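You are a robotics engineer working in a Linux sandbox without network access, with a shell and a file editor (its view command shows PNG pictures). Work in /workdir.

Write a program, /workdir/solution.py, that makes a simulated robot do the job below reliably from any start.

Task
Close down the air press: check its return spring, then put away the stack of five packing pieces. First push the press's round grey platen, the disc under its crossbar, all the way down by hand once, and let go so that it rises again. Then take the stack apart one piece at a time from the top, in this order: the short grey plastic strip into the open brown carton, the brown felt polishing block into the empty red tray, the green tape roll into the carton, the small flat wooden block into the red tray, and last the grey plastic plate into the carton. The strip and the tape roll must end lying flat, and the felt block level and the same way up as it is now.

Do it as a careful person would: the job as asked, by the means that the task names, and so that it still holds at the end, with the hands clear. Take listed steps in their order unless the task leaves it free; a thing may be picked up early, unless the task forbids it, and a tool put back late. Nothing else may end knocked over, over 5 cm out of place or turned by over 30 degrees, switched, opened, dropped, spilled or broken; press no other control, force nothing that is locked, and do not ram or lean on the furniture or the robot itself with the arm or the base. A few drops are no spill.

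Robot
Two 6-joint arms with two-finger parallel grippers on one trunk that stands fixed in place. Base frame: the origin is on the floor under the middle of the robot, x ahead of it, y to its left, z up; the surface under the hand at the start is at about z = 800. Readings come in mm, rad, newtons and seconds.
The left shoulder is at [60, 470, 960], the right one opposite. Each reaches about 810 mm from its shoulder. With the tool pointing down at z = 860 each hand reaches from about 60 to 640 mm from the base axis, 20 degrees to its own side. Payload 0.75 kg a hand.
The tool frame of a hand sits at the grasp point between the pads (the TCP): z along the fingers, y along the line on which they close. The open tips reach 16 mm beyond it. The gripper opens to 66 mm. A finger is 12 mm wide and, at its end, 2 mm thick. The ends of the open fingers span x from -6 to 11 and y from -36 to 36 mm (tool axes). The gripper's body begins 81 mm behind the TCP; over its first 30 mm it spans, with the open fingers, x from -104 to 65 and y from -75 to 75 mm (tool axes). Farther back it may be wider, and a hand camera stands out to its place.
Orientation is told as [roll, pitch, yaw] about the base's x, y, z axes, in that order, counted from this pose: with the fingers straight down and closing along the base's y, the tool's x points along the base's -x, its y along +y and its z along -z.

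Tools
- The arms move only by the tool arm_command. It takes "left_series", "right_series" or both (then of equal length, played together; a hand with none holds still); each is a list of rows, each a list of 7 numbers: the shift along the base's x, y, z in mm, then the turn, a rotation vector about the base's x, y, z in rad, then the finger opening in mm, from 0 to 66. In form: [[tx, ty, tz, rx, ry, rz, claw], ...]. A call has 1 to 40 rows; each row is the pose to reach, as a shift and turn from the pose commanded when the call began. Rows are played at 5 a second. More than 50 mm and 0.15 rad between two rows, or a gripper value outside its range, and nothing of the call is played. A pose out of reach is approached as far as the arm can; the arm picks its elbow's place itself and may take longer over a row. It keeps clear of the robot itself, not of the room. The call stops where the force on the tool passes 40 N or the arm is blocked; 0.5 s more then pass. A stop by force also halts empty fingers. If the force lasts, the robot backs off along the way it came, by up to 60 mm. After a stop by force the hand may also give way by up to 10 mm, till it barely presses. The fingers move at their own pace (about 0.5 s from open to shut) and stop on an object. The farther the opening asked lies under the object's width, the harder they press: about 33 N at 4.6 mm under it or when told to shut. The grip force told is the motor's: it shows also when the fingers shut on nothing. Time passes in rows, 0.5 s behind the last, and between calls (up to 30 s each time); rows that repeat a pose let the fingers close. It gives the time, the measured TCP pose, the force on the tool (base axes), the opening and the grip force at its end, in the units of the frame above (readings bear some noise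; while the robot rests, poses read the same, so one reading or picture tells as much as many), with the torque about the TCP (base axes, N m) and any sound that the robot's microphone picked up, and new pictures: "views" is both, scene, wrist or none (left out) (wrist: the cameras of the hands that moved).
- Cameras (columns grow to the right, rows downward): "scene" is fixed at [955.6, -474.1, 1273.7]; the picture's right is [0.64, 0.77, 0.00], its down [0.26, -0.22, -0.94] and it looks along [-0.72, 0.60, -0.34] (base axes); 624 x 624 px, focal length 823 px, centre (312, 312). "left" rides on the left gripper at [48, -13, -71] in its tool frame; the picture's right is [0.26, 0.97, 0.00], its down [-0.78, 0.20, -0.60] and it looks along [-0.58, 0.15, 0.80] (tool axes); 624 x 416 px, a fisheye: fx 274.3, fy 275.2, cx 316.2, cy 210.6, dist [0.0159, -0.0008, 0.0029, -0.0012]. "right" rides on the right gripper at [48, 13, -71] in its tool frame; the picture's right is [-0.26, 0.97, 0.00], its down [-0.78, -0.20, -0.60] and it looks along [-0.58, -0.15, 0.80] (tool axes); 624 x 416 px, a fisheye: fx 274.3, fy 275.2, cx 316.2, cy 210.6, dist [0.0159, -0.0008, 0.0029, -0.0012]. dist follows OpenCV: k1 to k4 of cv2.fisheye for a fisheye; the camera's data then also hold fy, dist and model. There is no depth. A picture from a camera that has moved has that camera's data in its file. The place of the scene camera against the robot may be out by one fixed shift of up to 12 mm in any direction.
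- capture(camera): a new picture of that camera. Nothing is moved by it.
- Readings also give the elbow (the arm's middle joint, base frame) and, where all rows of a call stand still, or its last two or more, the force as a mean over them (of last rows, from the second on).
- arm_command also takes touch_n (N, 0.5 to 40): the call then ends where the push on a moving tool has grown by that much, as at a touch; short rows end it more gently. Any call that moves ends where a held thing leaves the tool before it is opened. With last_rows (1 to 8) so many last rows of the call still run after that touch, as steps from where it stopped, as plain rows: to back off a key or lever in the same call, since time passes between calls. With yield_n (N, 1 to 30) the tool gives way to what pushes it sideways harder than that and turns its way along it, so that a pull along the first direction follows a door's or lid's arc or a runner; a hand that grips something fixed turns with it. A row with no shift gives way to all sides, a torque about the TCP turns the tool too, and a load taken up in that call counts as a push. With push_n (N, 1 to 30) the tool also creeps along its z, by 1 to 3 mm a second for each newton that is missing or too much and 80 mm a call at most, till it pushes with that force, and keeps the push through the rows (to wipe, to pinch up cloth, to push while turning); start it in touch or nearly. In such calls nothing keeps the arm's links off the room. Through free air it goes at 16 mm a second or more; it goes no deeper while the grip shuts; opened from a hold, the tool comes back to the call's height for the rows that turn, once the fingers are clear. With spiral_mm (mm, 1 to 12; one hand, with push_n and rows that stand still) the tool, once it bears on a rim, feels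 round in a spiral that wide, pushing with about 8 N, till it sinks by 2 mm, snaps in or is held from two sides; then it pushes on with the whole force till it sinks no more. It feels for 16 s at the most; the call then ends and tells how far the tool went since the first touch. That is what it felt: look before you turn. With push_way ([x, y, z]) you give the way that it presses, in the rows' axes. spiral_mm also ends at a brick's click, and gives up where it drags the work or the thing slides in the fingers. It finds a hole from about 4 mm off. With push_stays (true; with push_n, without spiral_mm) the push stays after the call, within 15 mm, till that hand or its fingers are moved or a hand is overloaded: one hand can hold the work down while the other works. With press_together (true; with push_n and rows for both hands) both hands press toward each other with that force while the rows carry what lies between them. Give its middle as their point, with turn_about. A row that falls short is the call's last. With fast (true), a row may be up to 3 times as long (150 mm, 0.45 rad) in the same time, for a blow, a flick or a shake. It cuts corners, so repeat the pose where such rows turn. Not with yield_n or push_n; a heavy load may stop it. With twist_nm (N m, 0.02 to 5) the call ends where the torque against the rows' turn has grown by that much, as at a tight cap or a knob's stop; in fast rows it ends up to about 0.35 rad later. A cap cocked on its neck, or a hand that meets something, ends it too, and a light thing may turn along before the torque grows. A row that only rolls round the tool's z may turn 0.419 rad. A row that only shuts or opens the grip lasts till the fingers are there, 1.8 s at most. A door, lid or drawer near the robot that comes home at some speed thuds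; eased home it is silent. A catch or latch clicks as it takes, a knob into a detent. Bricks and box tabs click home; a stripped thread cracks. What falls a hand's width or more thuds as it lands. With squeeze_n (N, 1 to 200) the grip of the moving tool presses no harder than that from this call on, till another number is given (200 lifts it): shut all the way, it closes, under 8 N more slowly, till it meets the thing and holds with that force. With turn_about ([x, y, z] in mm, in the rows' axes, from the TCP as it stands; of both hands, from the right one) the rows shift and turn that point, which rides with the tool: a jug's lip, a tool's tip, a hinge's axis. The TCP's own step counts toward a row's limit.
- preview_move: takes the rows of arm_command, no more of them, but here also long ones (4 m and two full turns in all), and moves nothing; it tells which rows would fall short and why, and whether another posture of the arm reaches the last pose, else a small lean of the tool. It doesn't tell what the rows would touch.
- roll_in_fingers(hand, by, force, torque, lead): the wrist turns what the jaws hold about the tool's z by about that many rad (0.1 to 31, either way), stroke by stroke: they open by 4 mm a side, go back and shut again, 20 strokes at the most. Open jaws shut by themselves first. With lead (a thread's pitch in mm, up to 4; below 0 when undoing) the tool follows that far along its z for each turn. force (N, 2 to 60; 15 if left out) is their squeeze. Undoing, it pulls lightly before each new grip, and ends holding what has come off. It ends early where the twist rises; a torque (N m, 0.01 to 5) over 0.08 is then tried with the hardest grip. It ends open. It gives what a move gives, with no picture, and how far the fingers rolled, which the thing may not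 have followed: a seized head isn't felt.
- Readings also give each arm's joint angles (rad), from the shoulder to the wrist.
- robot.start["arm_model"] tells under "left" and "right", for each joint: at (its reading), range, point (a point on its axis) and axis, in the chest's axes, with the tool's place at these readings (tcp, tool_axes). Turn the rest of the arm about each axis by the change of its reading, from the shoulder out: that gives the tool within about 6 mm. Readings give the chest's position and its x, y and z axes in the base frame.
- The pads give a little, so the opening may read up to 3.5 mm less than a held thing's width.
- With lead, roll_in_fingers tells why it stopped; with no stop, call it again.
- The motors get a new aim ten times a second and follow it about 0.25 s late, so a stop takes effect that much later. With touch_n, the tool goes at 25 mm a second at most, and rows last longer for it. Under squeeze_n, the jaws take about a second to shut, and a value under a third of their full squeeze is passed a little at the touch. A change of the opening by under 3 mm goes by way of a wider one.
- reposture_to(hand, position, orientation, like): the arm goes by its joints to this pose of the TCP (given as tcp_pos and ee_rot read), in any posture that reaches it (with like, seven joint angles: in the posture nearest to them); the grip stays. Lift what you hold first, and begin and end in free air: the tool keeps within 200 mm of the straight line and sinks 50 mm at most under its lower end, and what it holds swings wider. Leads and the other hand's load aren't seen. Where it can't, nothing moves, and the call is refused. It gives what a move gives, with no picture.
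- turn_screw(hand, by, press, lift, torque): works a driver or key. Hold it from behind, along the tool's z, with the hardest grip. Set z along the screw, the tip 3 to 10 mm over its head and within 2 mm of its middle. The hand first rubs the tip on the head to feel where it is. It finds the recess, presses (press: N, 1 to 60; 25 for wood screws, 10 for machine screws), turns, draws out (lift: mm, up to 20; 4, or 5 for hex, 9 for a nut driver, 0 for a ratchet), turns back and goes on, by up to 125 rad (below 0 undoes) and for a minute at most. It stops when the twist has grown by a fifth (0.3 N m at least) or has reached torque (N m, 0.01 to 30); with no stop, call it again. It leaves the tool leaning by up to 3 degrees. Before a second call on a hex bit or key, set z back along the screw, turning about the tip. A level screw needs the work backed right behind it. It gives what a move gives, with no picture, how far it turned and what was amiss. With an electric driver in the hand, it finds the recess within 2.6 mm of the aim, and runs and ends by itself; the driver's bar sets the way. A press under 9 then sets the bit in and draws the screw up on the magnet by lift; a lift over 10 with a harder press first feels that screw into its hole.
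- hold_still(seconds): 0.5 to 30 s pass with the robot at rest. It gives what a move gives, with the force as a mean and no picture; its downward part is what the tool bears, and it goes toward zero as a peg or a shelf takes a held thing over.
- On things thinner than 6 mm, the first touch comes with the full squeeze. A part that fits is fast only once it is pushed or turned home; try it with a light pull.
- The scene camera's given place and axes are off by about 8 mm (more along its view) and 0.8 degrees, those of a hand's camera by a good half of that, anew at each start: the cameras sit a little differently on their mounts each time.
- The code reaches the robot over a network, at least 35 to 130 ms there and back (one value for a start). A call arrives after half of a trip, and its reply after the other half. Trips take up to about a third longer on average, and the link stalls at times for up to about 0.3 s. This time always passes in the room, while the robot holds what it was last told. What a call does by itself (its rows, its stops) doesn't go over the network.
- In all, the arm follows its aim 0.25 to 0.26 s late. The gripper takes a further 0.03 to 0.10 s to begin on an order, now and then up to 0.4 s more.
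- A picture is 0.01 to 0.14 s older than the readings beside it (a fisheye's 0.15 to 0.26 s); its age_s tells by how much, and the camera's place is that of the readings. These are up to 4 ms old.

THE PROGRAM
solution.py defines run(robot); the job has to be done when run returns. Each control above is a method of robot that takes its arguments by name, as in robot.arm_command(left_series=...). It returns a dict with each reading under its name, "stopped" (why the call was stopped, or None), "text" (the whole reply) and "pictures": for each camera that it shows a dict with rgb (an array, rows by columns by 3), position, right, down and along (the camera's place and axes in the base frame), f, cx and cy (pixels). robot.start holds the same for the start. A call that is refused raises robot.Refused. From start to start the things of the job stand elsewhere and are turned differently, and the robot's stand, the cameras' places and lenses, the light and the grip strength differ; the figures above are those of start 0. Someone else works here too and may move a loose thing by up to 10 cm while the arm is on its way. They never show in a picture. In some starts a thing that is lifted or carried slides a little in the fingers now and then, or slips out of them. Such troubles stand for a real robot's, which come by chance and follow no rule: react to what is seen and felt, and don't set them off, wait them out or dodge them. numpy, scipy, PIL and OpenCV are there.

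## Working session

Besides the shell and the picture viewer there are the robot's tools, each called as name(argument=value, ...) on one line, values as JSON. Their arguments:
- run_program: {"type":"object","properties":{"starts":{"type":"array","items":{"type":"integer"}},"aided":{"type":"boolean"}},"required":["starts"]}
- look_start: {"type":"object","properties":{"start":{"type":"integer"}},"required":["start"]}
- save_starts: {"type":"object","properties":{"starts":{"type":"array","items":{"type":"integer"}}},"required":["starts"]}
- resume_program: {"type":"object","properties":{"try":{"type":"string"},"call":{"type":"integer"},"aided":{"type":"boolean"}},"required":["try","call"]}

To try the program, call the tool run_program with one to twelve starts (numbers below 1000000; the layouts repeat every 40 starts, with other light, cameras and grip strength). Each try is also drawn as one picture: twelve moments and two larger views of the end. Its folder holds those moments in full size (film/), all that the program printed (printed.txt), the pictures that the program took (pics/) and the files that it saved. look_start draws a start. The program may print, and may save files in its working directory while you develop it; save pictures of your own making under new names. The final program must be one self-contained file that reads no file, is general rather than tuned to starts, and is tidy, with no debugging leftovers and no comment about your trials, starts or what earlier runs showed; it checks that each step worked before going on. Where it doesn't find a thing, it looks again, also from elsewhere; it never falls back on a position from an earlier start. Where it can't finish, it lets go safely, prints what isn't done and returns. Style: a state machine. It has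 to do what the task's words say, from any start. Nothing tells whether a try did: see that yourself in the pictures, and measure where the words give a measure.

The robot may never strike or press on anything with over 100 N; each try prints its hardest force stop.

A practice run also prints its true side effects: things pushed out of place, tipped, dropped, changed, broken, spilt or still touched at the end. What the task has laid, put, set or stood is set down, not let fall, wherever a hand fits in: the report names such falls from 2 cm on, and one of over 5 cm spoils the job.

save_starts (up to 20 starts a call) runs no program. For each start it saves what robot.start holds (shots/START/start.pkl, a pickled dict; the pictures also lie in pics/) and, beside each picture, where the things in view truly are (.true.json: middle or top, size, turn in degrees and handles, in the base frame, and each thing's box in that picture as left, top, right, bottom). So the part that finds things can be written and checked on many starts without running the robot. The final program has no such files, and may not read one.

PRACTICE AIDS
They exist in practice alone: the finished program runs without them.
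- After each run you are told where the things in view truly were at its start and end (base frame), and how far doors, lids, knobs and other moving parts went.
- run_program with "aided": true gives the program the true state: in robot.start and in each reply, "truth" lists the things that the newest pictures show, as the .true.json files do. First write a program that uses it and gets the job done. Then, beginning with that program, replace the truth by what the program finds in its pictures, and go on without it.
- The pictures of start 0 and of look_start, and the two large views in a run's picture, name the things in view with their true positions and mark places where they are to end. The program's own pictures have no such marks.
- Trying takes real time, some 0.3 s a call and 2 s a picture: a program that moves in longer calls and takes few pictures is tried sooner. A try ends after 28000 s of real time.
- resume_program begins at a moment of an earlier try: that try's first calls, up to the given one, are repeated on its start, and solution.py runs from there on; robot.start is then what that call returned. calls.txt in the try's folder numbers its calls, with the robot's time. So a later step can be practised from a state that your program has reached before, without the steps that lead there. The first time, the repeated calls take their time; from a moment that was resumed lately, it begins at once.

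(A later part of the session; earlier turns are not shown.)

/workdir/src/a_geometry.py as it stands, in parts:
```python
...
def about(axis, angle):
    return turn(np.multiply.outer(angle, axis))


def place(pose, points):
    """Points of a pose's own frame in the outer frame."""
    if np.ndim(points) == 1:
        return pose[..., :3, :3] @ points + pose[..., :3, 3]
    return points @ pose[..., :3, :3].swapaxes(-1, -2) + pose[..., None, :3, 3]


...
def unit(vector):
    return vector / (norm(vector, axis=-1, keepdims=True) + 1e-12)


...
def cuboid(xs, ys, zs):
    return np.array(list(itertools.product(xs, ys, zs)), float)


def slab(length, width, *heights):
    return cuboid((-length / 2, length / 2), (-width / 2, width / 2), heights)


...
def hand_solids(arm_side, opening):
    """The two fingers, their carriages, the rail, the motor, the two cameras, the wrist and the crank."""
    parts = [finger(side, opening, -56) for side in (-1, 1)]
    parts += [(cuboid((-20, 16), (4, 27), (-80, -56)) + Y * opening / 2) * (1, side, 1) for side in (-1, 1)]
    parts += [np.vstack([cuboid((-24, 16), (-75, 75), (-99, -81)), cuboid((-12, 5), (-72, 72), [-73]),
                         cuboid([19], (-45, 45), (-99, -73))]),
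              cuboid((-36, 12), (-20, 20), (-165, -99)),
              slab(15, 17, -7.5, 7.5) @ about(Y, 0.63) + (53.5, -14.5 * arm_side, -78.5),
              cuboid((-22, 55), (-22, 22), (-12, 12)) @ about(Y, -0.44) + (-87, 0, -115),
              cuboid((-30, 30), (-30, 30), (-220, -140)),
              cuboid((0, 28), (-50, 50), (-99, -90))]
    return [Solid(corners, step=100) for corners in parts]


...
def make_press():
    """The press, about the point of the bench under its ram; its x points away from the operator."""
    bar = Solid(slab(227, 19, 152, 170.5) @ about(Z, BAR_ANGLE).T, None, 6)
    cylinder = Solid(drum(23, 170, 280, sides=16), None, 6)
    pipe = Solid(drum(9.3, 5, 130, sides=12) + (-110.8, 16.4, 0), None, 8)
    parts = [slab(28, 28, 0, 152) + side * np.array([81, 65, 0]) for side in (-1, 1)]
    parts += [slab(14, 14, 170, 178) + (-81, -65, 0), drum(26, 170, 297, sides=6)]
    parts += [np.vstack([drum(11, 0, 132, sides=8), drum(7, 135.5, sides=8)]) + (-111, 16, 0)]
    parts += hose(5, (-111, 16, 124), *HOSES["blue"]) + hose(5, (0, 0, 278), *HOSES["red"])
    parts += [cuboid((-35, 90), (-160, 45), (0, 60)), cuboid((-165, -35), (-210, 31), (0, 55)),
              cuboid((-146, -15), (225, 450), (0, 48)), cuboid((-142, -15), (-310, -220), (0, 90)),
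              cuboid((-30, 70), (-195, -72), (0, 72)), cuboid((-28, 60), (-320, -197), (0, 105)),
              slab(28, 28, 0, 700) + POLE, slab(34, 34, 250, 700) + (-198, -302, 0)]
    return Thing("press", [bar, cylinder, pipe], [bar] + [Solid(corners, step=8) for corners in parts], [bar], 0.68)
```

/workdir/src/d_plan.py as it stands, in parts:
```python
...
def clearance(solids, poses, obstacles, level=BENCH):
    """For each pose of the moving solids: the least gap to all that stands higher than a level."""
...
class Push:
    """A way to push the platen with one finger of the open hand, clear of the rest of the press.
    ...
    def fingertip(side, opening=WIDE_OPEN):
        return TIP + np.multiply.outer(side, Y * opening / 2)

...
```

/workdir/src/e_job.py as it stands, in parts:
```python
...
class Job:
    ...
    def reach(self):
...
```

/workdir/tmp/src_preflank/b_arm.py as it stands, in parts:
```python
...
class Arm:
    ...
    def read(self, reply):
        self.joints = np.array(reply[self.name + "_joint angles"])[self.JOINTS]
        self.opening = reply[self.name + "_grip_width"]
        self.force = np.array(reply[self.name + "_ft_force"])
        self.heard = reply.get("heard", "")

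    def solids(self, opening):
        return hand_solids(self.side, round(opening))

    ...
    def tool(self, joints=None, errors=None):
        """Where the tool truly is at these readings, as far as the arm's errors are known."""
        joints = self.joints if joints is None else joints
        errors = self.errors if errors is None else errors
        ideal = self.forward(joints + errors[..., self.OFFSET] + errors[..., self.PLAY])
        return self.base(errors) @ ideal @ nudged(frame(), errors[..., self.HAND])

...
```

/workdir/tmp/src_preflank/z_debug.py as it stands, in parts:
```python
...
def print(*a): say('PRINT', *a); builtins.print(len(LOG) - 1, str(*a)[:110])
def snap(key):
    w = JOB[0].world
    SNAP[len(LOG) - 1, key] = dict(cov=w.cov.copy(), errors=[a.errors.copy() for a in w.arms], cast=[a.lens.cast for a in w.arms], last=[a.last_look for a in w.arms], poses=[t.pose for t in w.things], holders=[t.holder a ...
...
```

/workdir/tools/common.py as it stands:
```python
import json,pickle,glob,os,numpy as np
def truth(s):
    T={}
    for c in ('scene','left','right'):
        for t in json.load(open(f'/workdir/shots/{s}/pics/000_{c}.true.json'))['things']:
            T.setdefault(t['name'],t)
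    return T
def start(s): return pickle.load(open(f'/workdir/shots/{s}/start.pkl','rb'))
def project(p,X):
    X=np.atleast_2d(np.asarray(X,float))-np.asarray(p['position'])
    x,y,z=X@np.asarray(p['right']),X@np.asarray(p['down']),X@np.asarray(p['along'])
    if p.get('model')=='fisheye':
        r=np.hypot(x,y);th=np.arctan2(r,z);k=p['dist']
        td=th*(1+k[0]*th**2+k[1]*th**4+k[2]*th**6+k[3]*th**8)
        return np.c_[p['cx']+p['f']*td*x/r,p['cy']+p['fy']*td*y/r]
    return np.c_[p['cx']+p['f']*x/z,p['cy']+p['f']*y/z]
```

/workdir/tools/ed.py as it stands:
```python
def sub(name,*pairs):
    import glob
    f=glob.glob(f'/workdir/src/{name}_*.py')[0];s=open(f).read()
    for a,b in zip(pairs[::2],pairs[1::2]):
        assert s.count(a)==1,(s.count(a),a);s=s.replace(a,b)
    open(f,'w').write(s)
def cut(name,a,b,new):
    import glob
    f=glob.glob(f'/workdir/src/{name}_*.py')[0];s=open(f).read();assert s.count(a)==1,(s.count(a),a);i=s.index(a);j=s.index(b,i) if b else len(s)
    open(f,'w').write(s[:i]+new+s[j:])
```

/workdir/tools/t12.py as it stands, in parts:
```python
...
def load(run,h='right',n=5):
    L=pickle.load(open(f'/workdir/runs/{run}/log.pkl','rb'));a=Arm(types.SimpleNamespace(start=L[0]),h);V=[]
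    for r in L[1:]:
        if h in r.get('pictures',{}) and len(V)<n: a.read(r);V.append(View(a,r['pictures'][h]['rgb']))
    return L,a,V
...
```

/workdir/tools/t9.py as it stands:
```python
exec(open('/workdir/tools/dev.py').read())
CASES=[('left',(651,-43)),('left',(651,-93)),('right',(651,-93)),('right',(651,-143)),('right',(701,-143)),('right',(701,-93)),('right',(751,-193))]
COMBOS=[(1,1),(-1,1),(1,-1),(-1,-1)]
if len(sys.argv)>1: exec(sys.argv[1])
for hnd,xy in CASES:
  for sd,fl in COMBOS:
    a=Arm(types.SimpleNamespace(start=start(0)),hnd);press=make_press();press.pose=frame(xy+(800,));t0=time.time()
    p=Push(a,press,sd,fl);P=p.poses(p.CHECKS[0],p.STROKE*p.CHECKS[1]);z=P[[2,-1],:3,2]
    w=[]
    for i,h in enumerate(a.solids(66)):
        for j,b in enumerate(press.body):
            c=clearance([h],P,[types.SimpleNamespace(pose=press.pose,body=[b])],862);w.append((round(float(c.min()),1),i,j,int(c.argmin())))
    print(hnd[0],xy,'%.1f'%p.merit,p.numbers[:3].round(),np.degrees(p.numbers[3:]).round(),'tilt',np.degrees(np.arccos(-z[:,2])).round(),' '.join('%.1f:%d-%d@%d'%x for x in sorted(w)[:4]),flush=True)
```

View /workdir/tmp/a.png

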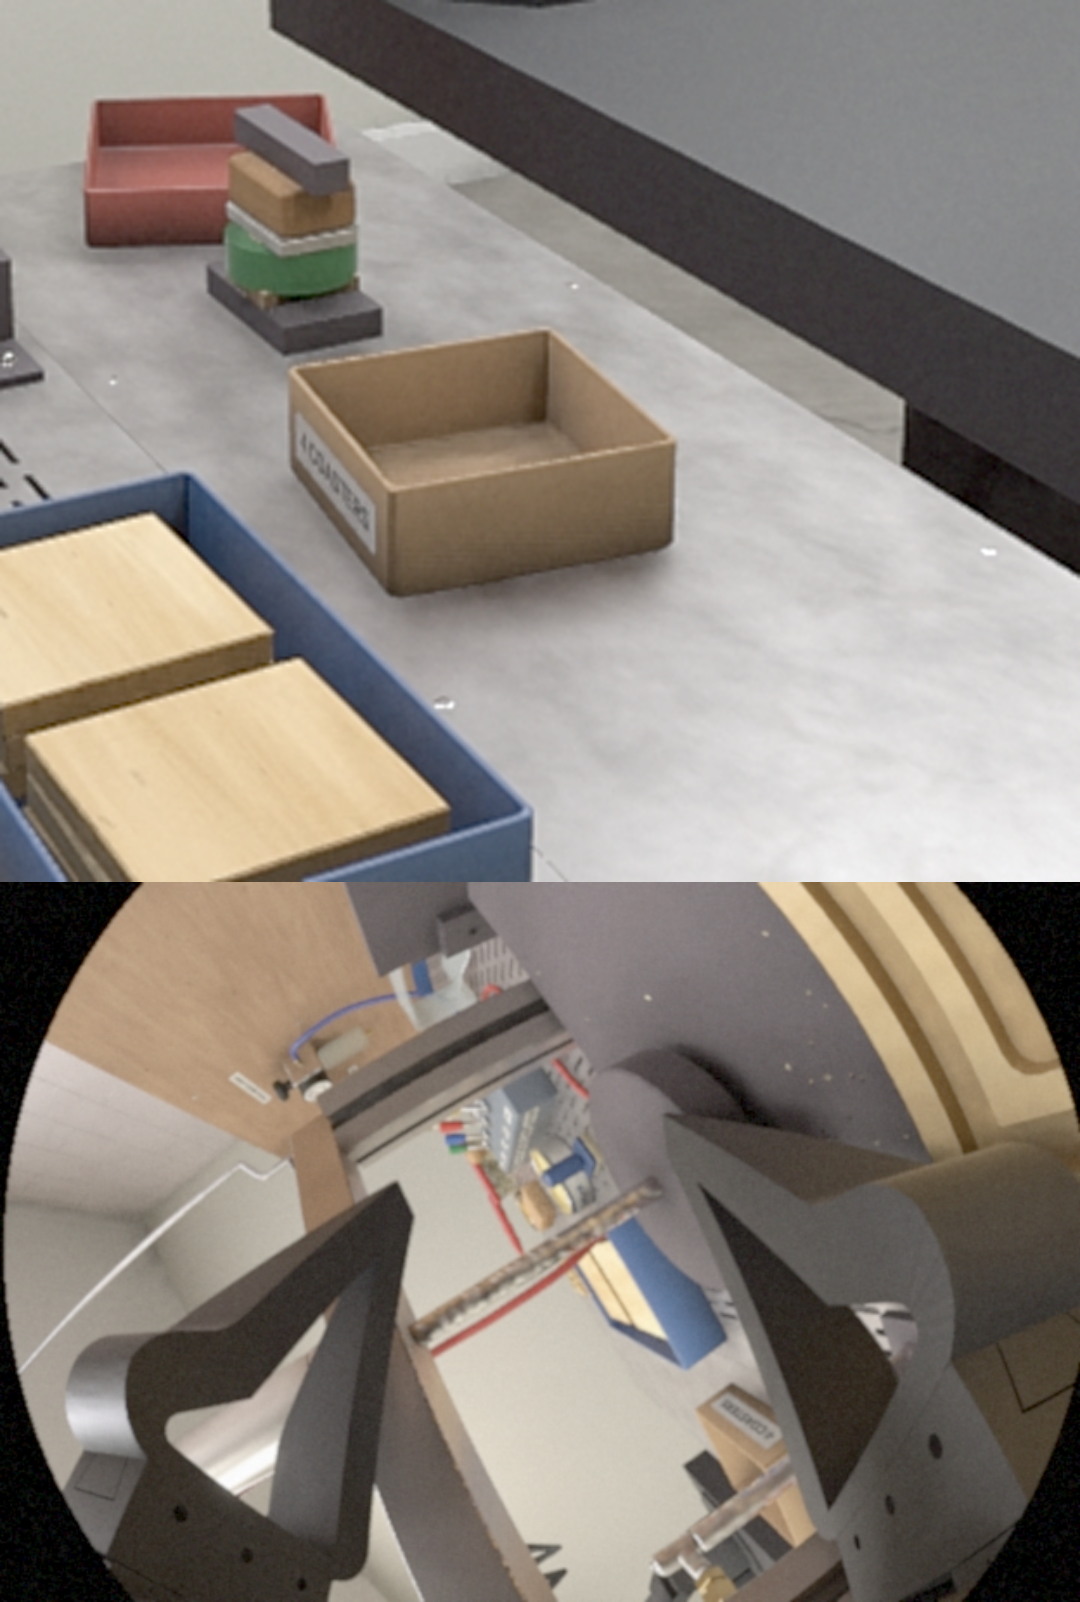

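```bash
cd /workdir && python - <<'E'
import cv2,glob,numpy as np,json
for d in sorted(glob.glob('/workdir/runs/061*')): print(d[-3:],json.load(open(d+'/pics/000_scene.json'))['position'])
s=cv2.imread(sorted(glob.glob('/workdir/runs/062*/pics/*scene.png'))[-1])
g=lambda i:(255*(i/255.)**.6).astype('u1')
cv2.imwrite('/workdir/tmp/a.png',cv2.resize(g(s[100:500,:300]),None,fx=2,fy=2,interpolation=cv2.INTER_CUBIC))
E
```

```text
160 [724.7, 690.0, 1154.1]
162 [64.3, 854.5, 1175.0]
179 [1193.2, 678.6, 1310.5]
180 [620.3, 601.7, 1308.3]
203 [885.3, 521.2, 1151.5]
212 [890.8, 933.0, 1279.5]
228 [990.6, 385.2, 1292.8]
```

View /workdir/tmp/a.png

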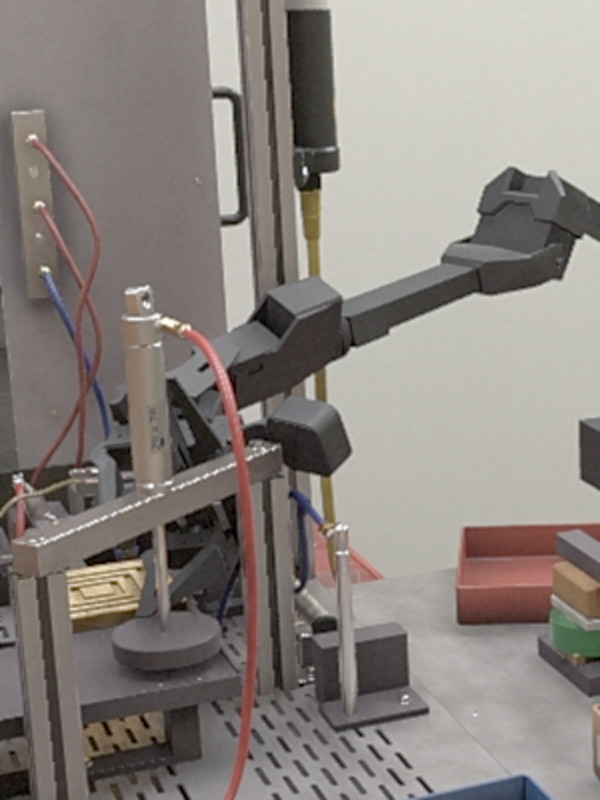

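```bash
cd /workdir && cat >> tmp/l1.py <<'E'
if len(sys.argv)>5:
    import json
    f=sorted(glob.glob('/workdir/runs/'+sys.argv[5]+'*/pics/*scene.png'))[-1];J=json.load(open(f[:-3]+'json'));s=cv2.imread(f);k=6
    im=cv2.resize((255*(s/255.)**.6).astype('u1'),None,fx=k,fy=k,interpolation=cv2.INTER_CUBIC)
    def pr(p):
        q=(p-J['position'])@np.c_[J['right'],J['down'],J['along']];return ((q[:,:2]/q[:,2:]*J['f']+(J['cx'],J['cy']))*k+eval(sys.argv[6])).astype('f4')
    def dr(p,c): cv2.polylines(im,[cv2.convexHull(pr(p)).astype(int)],True,c,1,cv2.LINE_AA)
    for j in (0,1,3,4,5,19,20): dr(place(press.pose,press.body[j].corners),(0,255,255))
    for i in (5,7,8): dr(place(P,a.solids(66)[i].corners),(0,0,255))
    c=pr(place(press.pose,np.array([[-81,-65,170.]])))[0].astype(int);cv2.imwrite('/workdir/tmp/a.png',im[max(c[1]-600,0):c[1]+400,max(c[0]-500,0):c[0]+400])
    print(place(T,a.solids(66)[7].corners).round())
E
python tmp/l1.py 061_start212 40 40 1 062 0,0
```

```text
40  /6 tip [-14. -29.] 71 F [ -3. -10.  31.] lat-77 q 0.32 1.08 0.48 1.17 0.70 -2.72 3:1-1 8:1-17 10:3-1
[[-134.  -54.  198.]
 [-115.  -43.  188.]
 [-148.  -66.  158.]
 [-130.  -55.  148.]
 [ -93. -119.  202.]
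 [ -75. -108.  192.]
 [-108. -131.  162.]
 [ -89. -120.  152.]]
```

View /workdir/tmp/a.png

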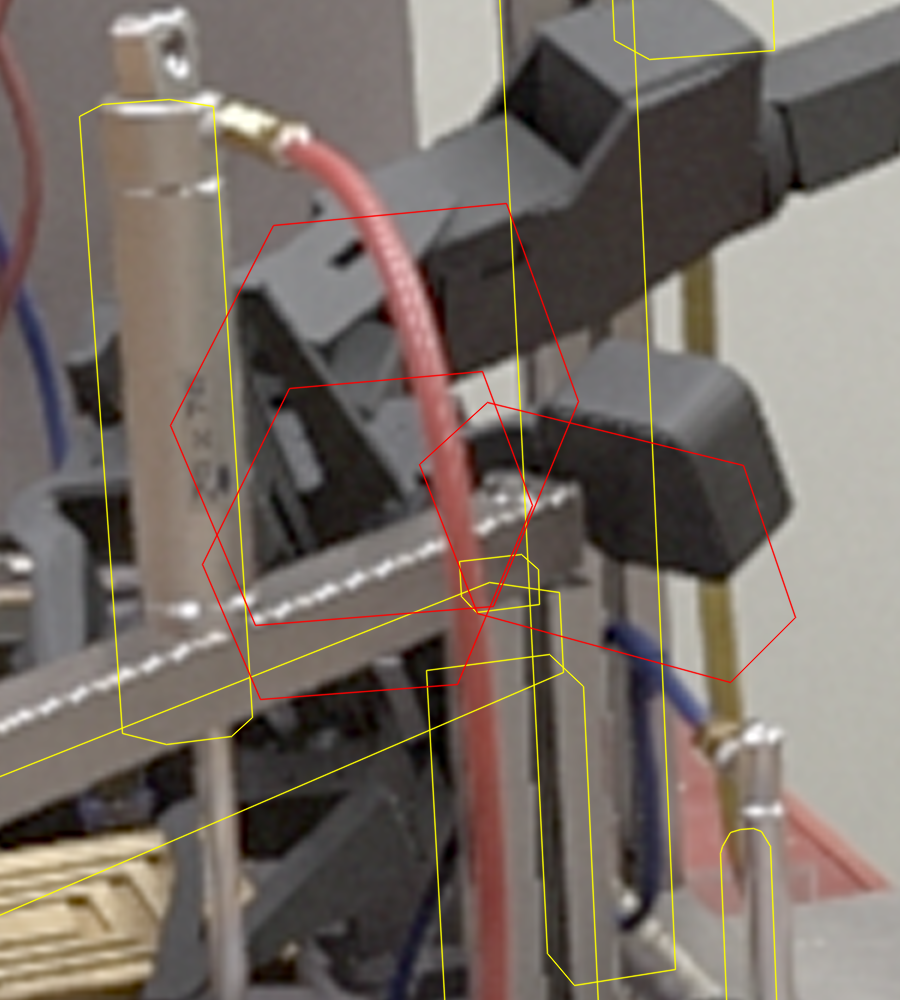

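```bash
cd /workdir && cat > tmp/l2.py <<'E'
exec(open('/workdir/tools/dev.py').read())
PAIRS=[(1,1),(3,1),(4,1),(5,1),(5,0),(7,0),(7,3),(1,17),(4,8),(0,0),(0,4)]
print(PAIRS);rows=[]
for st in (203,212,228,162):
  d='/workdir/runs/061_start%d'%st;LOG=pickle.load(open(d+'/log.pkl','rb'));SNAP=pickle.load(open(d+'/snap.pkl','rb'))
  s=SNAP[max(k for k in SNAP if k[0]<33 and k[1]=='post')]
  a=Arm(types.SimpleNamespace(start=LOG[0]),'right');a.errors=s['errors'][0];press=make_press();press.pose=s['poses'][-1]
  for c,l in enumerate(LOG):
    if l['call']!='arm_command' or l['stopped'] or 'right_series' not in l['args']: continue
    a.read(l);P=a.tool();tip=place(inv(press.pose)@P,Push.fingertip(1))@about(Z,BAR_ANGLE)
    if Push.TOUCH-tip[2]<57 or norm(tip[:2])>36: continue
    u=unit(a.reach(a.joints));t=unit(np.cross(Z,u))
    rows.append([st,c,*tip[:2],Push.TOUCH-tip[2],t@a.force,np.cross(u,t)@a.force,np.degrees(np.arccos(-P[2,2]))]+[clearance([a.solids(66)[i]],P[None],[types.SimpleNamespace(pose=press.pose,body=[press.body[j]])],862)[0] for i,j in PAIRS])
rows=np.array(rows);print(rows[np.argsort(rows[:,5])].round().astype(int))
E
python tmp/l2.py
```

```text
[(1, 1), (3, 1), (4, 1), (5, 1), (5, 0), (7, 0), (7, 3), (1, 17), (4, 8), (0, 0), (0, 4)]
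[[228  83 -15 -28  75 -21  26  67   3  10  12  11  13  14  13   1  14  12  12]
 [228  58 -13 -28  76 -20  29  67   2   9  11  10  13  12  11   0  14  11  11]
 [212  53 -13 -30  74 -19  25  67   4  11  12  10  12  13  12   2  16  10  11]
 [212  80 -14 -31  74 -19  27  67   6  13  12  11  12  14  13   2  18  10  12]
 [203 104 -13 -27  72 -18  29  66   3   9  11  10  12  14  13   4  15  10  10]
 [228  68 -15 -29  74 -17  31  66   3   9  11  11  13  13  12   3  14  12  13]
 [203  80 -12 -28  74 -16  27  66   4  10  10   9  11  12  11   3  16   9   9]
 [228  39 -15 -30  71 -15  31  67   3  10  12  11  13  15  14   5  15  12  13]
 [228 116 -14 -30  73 -14  30  66   4  11  12  11  13  13  13   3  16  11  11]
 [228 114 -13 -28  68 -13  32  66   3   9  11  10  12  15  14   8  14  12  10]
 [212 128 -15 -31  73 -12  33  66   5  11  13  12  13  14  13   3  15  12  12]
 [203  59 -10 -25  72 -11  24  66   5   8  10   8  11  11  10   4  14   9   9]
 [228 101 -15 -29  71 -11  34  67   2   9  11  11  13  14  14   4  13  13  13]
 [212  40 -13 -29  73 -10  31  66   4  10  11  10  13  12  11   3  15  12  12]
 [212 113 -14 -29  70 -10  37  67   2   9  11  10  12  14  14   5  14  12  12]
 [228 112 -13 -23  58  -9  23  67   2   7   7  10   9  20  20  18  14   5   3]
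 [228  81 -13 -24  62  -9  28  67   3   7   7  10   9  19  18  14  15   5   3]
 [203  36 -12 -26  72  -9  28  66   4   8  10   9  11  12  11   5  14  10   9]
 [228 115 -13 -30  60  -8  16  79   3  10  21  22  27  24  22  -3  14  28  27]
 [228  56 -11 -27  61  -8  29  68   5   9   8   9   9  17  16  14  15   7   5]
 [212  97 -12 -24  63  -8  30  66   4   8   7   9   7  17  17  14  16   3   2]
 [203  48 -12 -26  72  -8  30  66   4   9   9   9  11  12  11   5  14  11  10]
 [203  91 -12 -28  72  -6  31  67   4   9  11  10  13  12  11   4  14  12  12]
 [162  65 -11 -23  72  -5  27  66   4   8   9   8  11  12  11   5  14   8   6]
 [212  49 -12 -24  62  -3  23  66   3   7   6   9   7  17  17  15  14   4   4]
 [212  38 -11 -24  58  -3  24  67   4   8   7  10   9  19  18  18  15   4   2]
 [162  75 -11 -21  73  -3  27  66   4   8   9   8  11  11  10   3  15   7   6]
 [203  46 -11 -23  58  -2  24  66   4   7   7  10   8  18  17  18  15   6   2]
 [228  35 -12 -23  59  -2  22  67   3   7   6   9   8  19  18  17  14   4   3]
 [203  34 -12 -22  62  -1  24  66   2   6   6   9   7  17  16  14  13   5   4]
 [228  50 -12 -24  57  -1  23  67   3   7   6  10   8  19  19  18  14   5   2]
 [228  76 -12 -23  60  -1  23  67   3   6   5   9   7  18  18  15  13   4   3]
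 [212  76 -11 -24  57  -1  25  67   4   8   7  10   8  18  18  19  14   5   2]
 [228  92 -11 -24  57   0  23  67   4   8   7  10   8  18  18  18  14   5   2]
 [203  70 -10 -22  67   1  32  66   3   5   6   6   8  12  12   9  12   7   6]
 [203  57 -11 -23  57   1  24  67   3   6   6  10   8  19  18  18  14   5   2]
 [162  63 -11 -22  60   2  25  65   4   8   8  10   9  17  17  18  16   4   2]
 [162  84 -10 -21  72   3  30  66   4   8   9   8  11  11  10   5  15   6   5]
 [162  36 -12 -21  72   3  28  65   3   8   8   8  11  12  11   5  14   6   5]
 [162  46 -11 -23  72   3  28  66   5   9  10   8  11  12  11   5  16   6   6]
 [162  56 -11 -22  73   4  29  66   4   8   9   8  11  12  11   4  16   6   6]
 [162  54 -11 -22  62   4  24  66   4   9   9  10  12  17  16  15  18   4   3]
 [162  44 -10 -20  58   5  26  66   4   8   8  10  10  18  17  19  17   3   0]
 [162  55 -10 -22  59   5  19  78   5   9  17  20  23  23  22  -1  16  18  19]
 [162  34 -11 -21  59   8  23  65   4   8   8  10  10  18  17  18  17   4   0]]
```

```bash
cd /workdir && cat > tmp/l3.py <<'E'
exec(open('/workdir/tools/dev.py').read())
for st,cs in ((228,(83,58,39,112,81,35,50)),(212,(53,80,40,97,38)),(203,(104,80,70,34)),(162,(36,46,65,34))):
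  d='/workdir/runs/061_start%d'%st;LOG=pickle.load(open(d+'/log.pkl','rb'));SNAP=pickle.load(open(d+'/snap.pkl','rb'))
  s=SNAP[max(k for k in SNAP if k[0]<33 and k[1]=='post')]
  a=Arm(types.SimpleNamespace(start=LOG[0]),'right');a.errors=s['errors'][0];press=make_press();press.pose=s['poses'][-1]
  for c in cs:
    l=LOG[c];a.read(l);P=a.tool();tip=place(P,Push.fingertip(1));M=1e3*np.array(l['right_ft_torque'])+np.cross(P[:3,3]-tip,a.force)
    print(st,c,'F',a.force.round(),'M about tip',M.round(),'tip',place(inv(press.pose),tip).round())
E
python tmp/l3.py
```

```text
228 83 F [ 19. -15.  27.] M about tip [2798. 1303. 3685.] tip [  6. -32.  77.]
228 58 F [ 16. -15.  29.] M about tip [2652. 1498. 3892.] tip [  7. -30.  76.]
228 39 F [ -2. -16.  31.] M about tip [1915.  794. 2361.] tip [  7. -32.  80.]
228 112 F [ 3. -9. 23.] M about tip [ 501. -226.  660.] tip [  4. -26.  94.]
228 81 F [ -2. -11.  28.] M about tip [ 497. -410.  393.] tip [  5. -27.  89.]
228 35 F [16.  4. 24.] M about tip [309. 282. 752.] tip [  5. -25.  93.]
228 50 F [ 7.  2. 24.] M about tip [339.  55. 682.] tip [  6. -26.  94.]
212 53 F [  4. -19.  25.] M about tip [2914. -295. 3446.] tip [  8. -31.  77.]
212 80 F [ -3. -21.  26.] M about tip [ 3671. -1187.  3244.] tip [  8. -33.  77.]
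212 40 F [ -2. -11.  31.] M about tip [2173.  485. 2874.] tip [  8. -31.  78.]
212 97 F [ -7. -11.  29.] M about tip [ 434. -665.  497.] tip [  6. -26.  88.]
212 38 F [17.  3. 25.] M about tip [257. 242. 431.] tip [  6. -26.  94.]
203 104 F [  4. -18.  29.] M about tip [1725. -164. 1579.] tip [  7. -29.  80.]
203 80 F [ 20. -10.  28.] M about tip [2054.  148. 2165.] tip [  8. -29.  78.]
203 70 F [-3.  0. 32.] M about tip [448. 360. 515.] tip [  7. -23.  84.]
203 34 F [ 8.  2. 24.] M about tip [ 275. -299.   -5.] tip [  5. -25.  89.]
162 36 F [-15.  -0.  27.] M about tip [2176. -998. 1952.] tip [  4. -24.  79.]
162 46 F [-10.   1.  27.] M about tip [1966. -743. 1938.] tip [  6. -25.  79.]
162 65 F [ 1. -4. 27.] M about tip [1751.  218. 2172.] tip [  6. -25.  79.]
162 34 F [ 1.  8. 24.] M about tip [ 328. -470.  207.] tip [  4. -23.  93.]
```

```bash
cd /workdir && cat > tmp/l3.py <<'E'
exec(open('/workdir/tools/dev.py').read())
rows=[]
for st in (228,212,203,162):
  d='/workdir/runs/061_start%d'%st;LOG=pickle.load(open(d+'/log.pkl','rb'));SNAP=pickle.load(open(d+'/snap.pkl','rb'))
  s=SNAP[max(k for k in SNAP if k[0]<33 and k[1]=='post')]
  a=Arm(types.SimpleNamespace(start=LOG[0]),'right');a.errors=s['errors'][0];press=make_press();press.pose=s['poses'][-1]
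  for c,l in enumerate(LOG):
    if l['call']!='arm_command' or l['stopped'] or 'right_series' not in l['args']: continue
    a.read(l);P=a.tool();tip=place(P,Push.fingertip(1));M=1e3*np.array(l['right_ft_torque'])+np.cross(P[:3,3]-tip,a.force);o=place(inv(press.pose),tip)
    if o[2]<91 and norm(o[:2])<36: rows.append([st,c,151.5-o[2],*M/100,*place(inv(P)@press.pose,about(Z,BAR_ANGLE)@(-113.5,-9.5,170.5)),*place(inv(P)@press.pose,np.array([-95,-79,152.]))])
rows=np.array(rows);print(rows[np.argsort(rows[:,3])].round().astype(int));print(a.solids(66)[7].corners.round()[[0,1,4,5]])
E
python tmp/l3.py
```

```text
[[ 162   54   62    2   -4    2  -51    3  -99  -59   23  -97]
 [ 203   34   62    3   -3    0  -46    1 -100  -55   22  -99]
 [ 212   49   62    3   -3    4  -46    0 -100  -55   21  -98]
 [ 228   56   61    4    7   12  -48   -2  -99  -57   19  -99]
 [ 212   97   63    4   -7    5  -45   -3 -100  -55   17  -99]
 [ 203   70   67    4    4    5  -48   -1 -104  -56   20 -103]
 [ 228   81   62    5   -4    4  -46   -2  -98  -55   18  -97]
 [ 228  116   73    6    1    6  -53  -10 -101  -62   11  -99]
 [ 162   56   73    7   -4    6  -52   -6 -103  -61   14 -101]
 [ 212  113   70    8   13   21  -52   -7 -100  -60   14  -99]
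 [ 203   91   72    8    7   12  -54   -7 -102  -62   14 -101]
 [ 162   84   72    9   -6    8  -52   -4 -104  -60   17 -102]
 [ 228  101   71   12   16   23  -53   -7  -99  -61   14  -98]
 [ 203   48   72   14    0   11  -53   -4 -103  -60   17 -101]
 [ 203  104   72   17   -2   16  -53   -8 -101  -61   13  -99]
 [ 162   65   72   18    2   22  -52   -5 -104  -60   16 -102]
 [ 203   36   72   19   -5   18  -52   -6 -103  -60   15 -102]
 [ 228  114   68   19    6   25  -52   -3 -100  -60   18  -99]
 [ 228   39   71   19    8   24  -53   -8  -99  -61   13  -98]
 [ 162   46   72   20   -7   19  -52   -6 -103  -61   15 -101]
 [ 212  128   73   20   -3   19  -54  -10 -100  -62   11  -99]
 [ 203   80   74   21    1   22  -52  -10 -103  -60   11 -102]
 [ 212   40   73   22    5   29  -54   -8 -102  -62   13 -101]
 [ 162   36   72   22  -10   20  -52   -3 -104  -60   17 -101]
 [ 228   68   74   24   10   32  -53   -9 -101  -61   12  -99]
 [ 162   75   73   24   -5   25  -52   -7 -104  -61   14 -102]
 [ 203   59   72   25    7   33  -52   -6 -104  -60   15 -103]
 [ 228   58   76   27   15   39  -53  -12 -102  -62    9 -101]
 [ 228   83   75   28   13   37  -53  -11 -100  -61   10  -99]
 [ 212   53   74   29   -3   34  -53  -12 -102  -61    8 -101]
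 [ 212   80   74   37  -12   32  -53  -14 -100  -62    7  -99]]
[[-112.  -22. -116.]
 [-102.  -22.  -95.]
 [ -42.  -22. -149.]
 [ -32.  -22. -128.]]
```

```bash
cd /workdir && cat > tmp/e.py <<'E'
from ed import *
sub('a','''              cuboid((-22, 55), (-22, 22), (-12, 12)) @ about(Y, -0.44) + (-87, 0, -115),
''','''              np.vstack([cuboid((-22, 55), (-22, 22), (-12, 12)) @ about(Y, -0.44) + (-87, 0, -115),
                         cuboid([-51], (-16, 16), [-100])]),
''','slab(34, 34, 250, 700) + (-198, -302, 0)','slab(48, 38, 250, 700) + (-203, -302, 0)')
E
PYTHONPATH=tools python tmp/e.py && python tools/t9.py "CASES=CASES[:1]+CASES[2:]" | cut -c1-150 | awk '$4>-9'
```

```text
l (651, -43) 8.1 [ 1.  6. 23.] [  24. -146.  -15.   43.] tilt [87. 73.] 7.3:1-4@1 7.5:0-0@8 7.9:0-10@0 8.1:1-5@3
l (651, -43) 7.7 [-1. 11. 22.] [ 24.  37. -16.  43.] tilt [89. 76.] 7.1:1-0@8 8.2:0-5@9 8.5:1-10@0 9.1:0-4@1
r (651, -93) 2.5 [ 1. 10. 25.] [ -32. -161.   12.   23.] tilt [57. 40.] 5.0:4-5@8 5.1:4-0@9 5.4:1-0@9 5.7:5-5@9
r (651, -93) 3.7 [-1. -9. 25.] [-33.  25.   7.  29.] tilt [57. 41.] 5.2:0-0@9 6.0:4-5@8 6.1:9-5@9 6.2:4-0@9
r (651, -93) 1.4 [  1.  -1. -26.] [  26. -115.  -13.   32.] tilt [69. 52.] 2.7:4-1@9 3.2:7-3@9 3.7:0-4@3 3.7:1-0@3
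r (651, -93) 3.7 [ -1.  12. -21.] [ 35.  73. -12.  32.] tilt [72. 57.] 5.0:0-0@3 5.0:4-1@3 5.2:6-0@9 6.4:0-4@1
r (651, -143) 7.2 [ 1.  3. 22.] [ -34. -159.    8.   36.] tilt [54. 38.] 7.5:1-0@9 9.1:1-4@3 9.5:4-0@9 9.5:5-5@9
r (651, -143) 5.0 [ -1. -12.  21.] [-35.  23.  14.  43.] tilt [56. 40.] 6.1:0-0@9 6.5:9-5@9 6.9:6-6@9 7.2:7-10@3
r (651, -143) 6.1 [  1.  -6. -22.] [  34. -122.   -7.   34.] tilt [68. 51.] 6.4:1-4@1 6.9:1-1@3 7.4:1-0@2 8.3:0-4@3
r (651, -143) 6.9 [ -1.   6. -22.] [ 46.  66. -10.  41.] tilt [75. 60.] 6.1:0-0@2 6.7:0-4@1 7.1:0-17@9 8.7:6-0@9
r (701, -143) 1.5 [ 1. 10. 26.] [ -27. -166.   14.   21.] tilt [58. 41.] 3.9:4-0@9 3.9:4-5@8 5.0:1-0@9 5.1:5-5@9
r (701, -143) 3.3 [-1. -7. 25.] [-28.  13.  15.  27.] tilt [58. 41.] 5.2:0-0@9 5.5:4-5@8 5.6:9-5@9 5.8:4-0@9
r (701, -143) 1.6 [  1.  -6. -26.] [  49. -114.   -9.   25.] tilt [80. 65.] 3.2:4-1@9 3.2:7-3@9 3.8:1-0@3 4.4:3-1@9
r (701, -143) 2.5 [ -1. -11. -22.] [ 39.  64. -18.  25.] tilt [75. 58.] 4.2:6-0@9 4.4:7-18@6 4.4:9-1@9 5.2:0-1@3
r (701, -93) -6.8 [-1. -3. 27.] [-26.  47.  -3.  18.] tilt [65. 50.] -2.2:4-0@9 -2.1:4-5@7 -1.0:9-6@9 -1.0:9-7@9
r (701, -93) -0.3 [  1. -11. -22.] [  49. -142.    0.   31.] tilt [84. 70.] 1.2:1-1@5 1.3:1-17@8 1.6:7-0@9 1.6:7-3@9
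r (701, -93) -0.3 [ -1.  -8. -20.] [ 39.  68. -21.  22.] tilt [79. 62.] 0.9:4-1@9 1.0:6-0@9 1.0:7-18@7 1.4:9-1@9
r (751, -193) -2.2 [  1. -16.  21.] [ -23. -153.    8.   17.] tilt [58. 41.] -0.6:4-5@8 0.4:4-0@9 1.5:4-1@9 2.4:1-0@3
r (751, -193) 1.2 [-1. -4. 26.] [-23.   9.  18.  21.] tilt [61. 44.] 3.3:4-5@8 3.7:9-5@9 4.6:4-0@9 5.3:0-0@9
```

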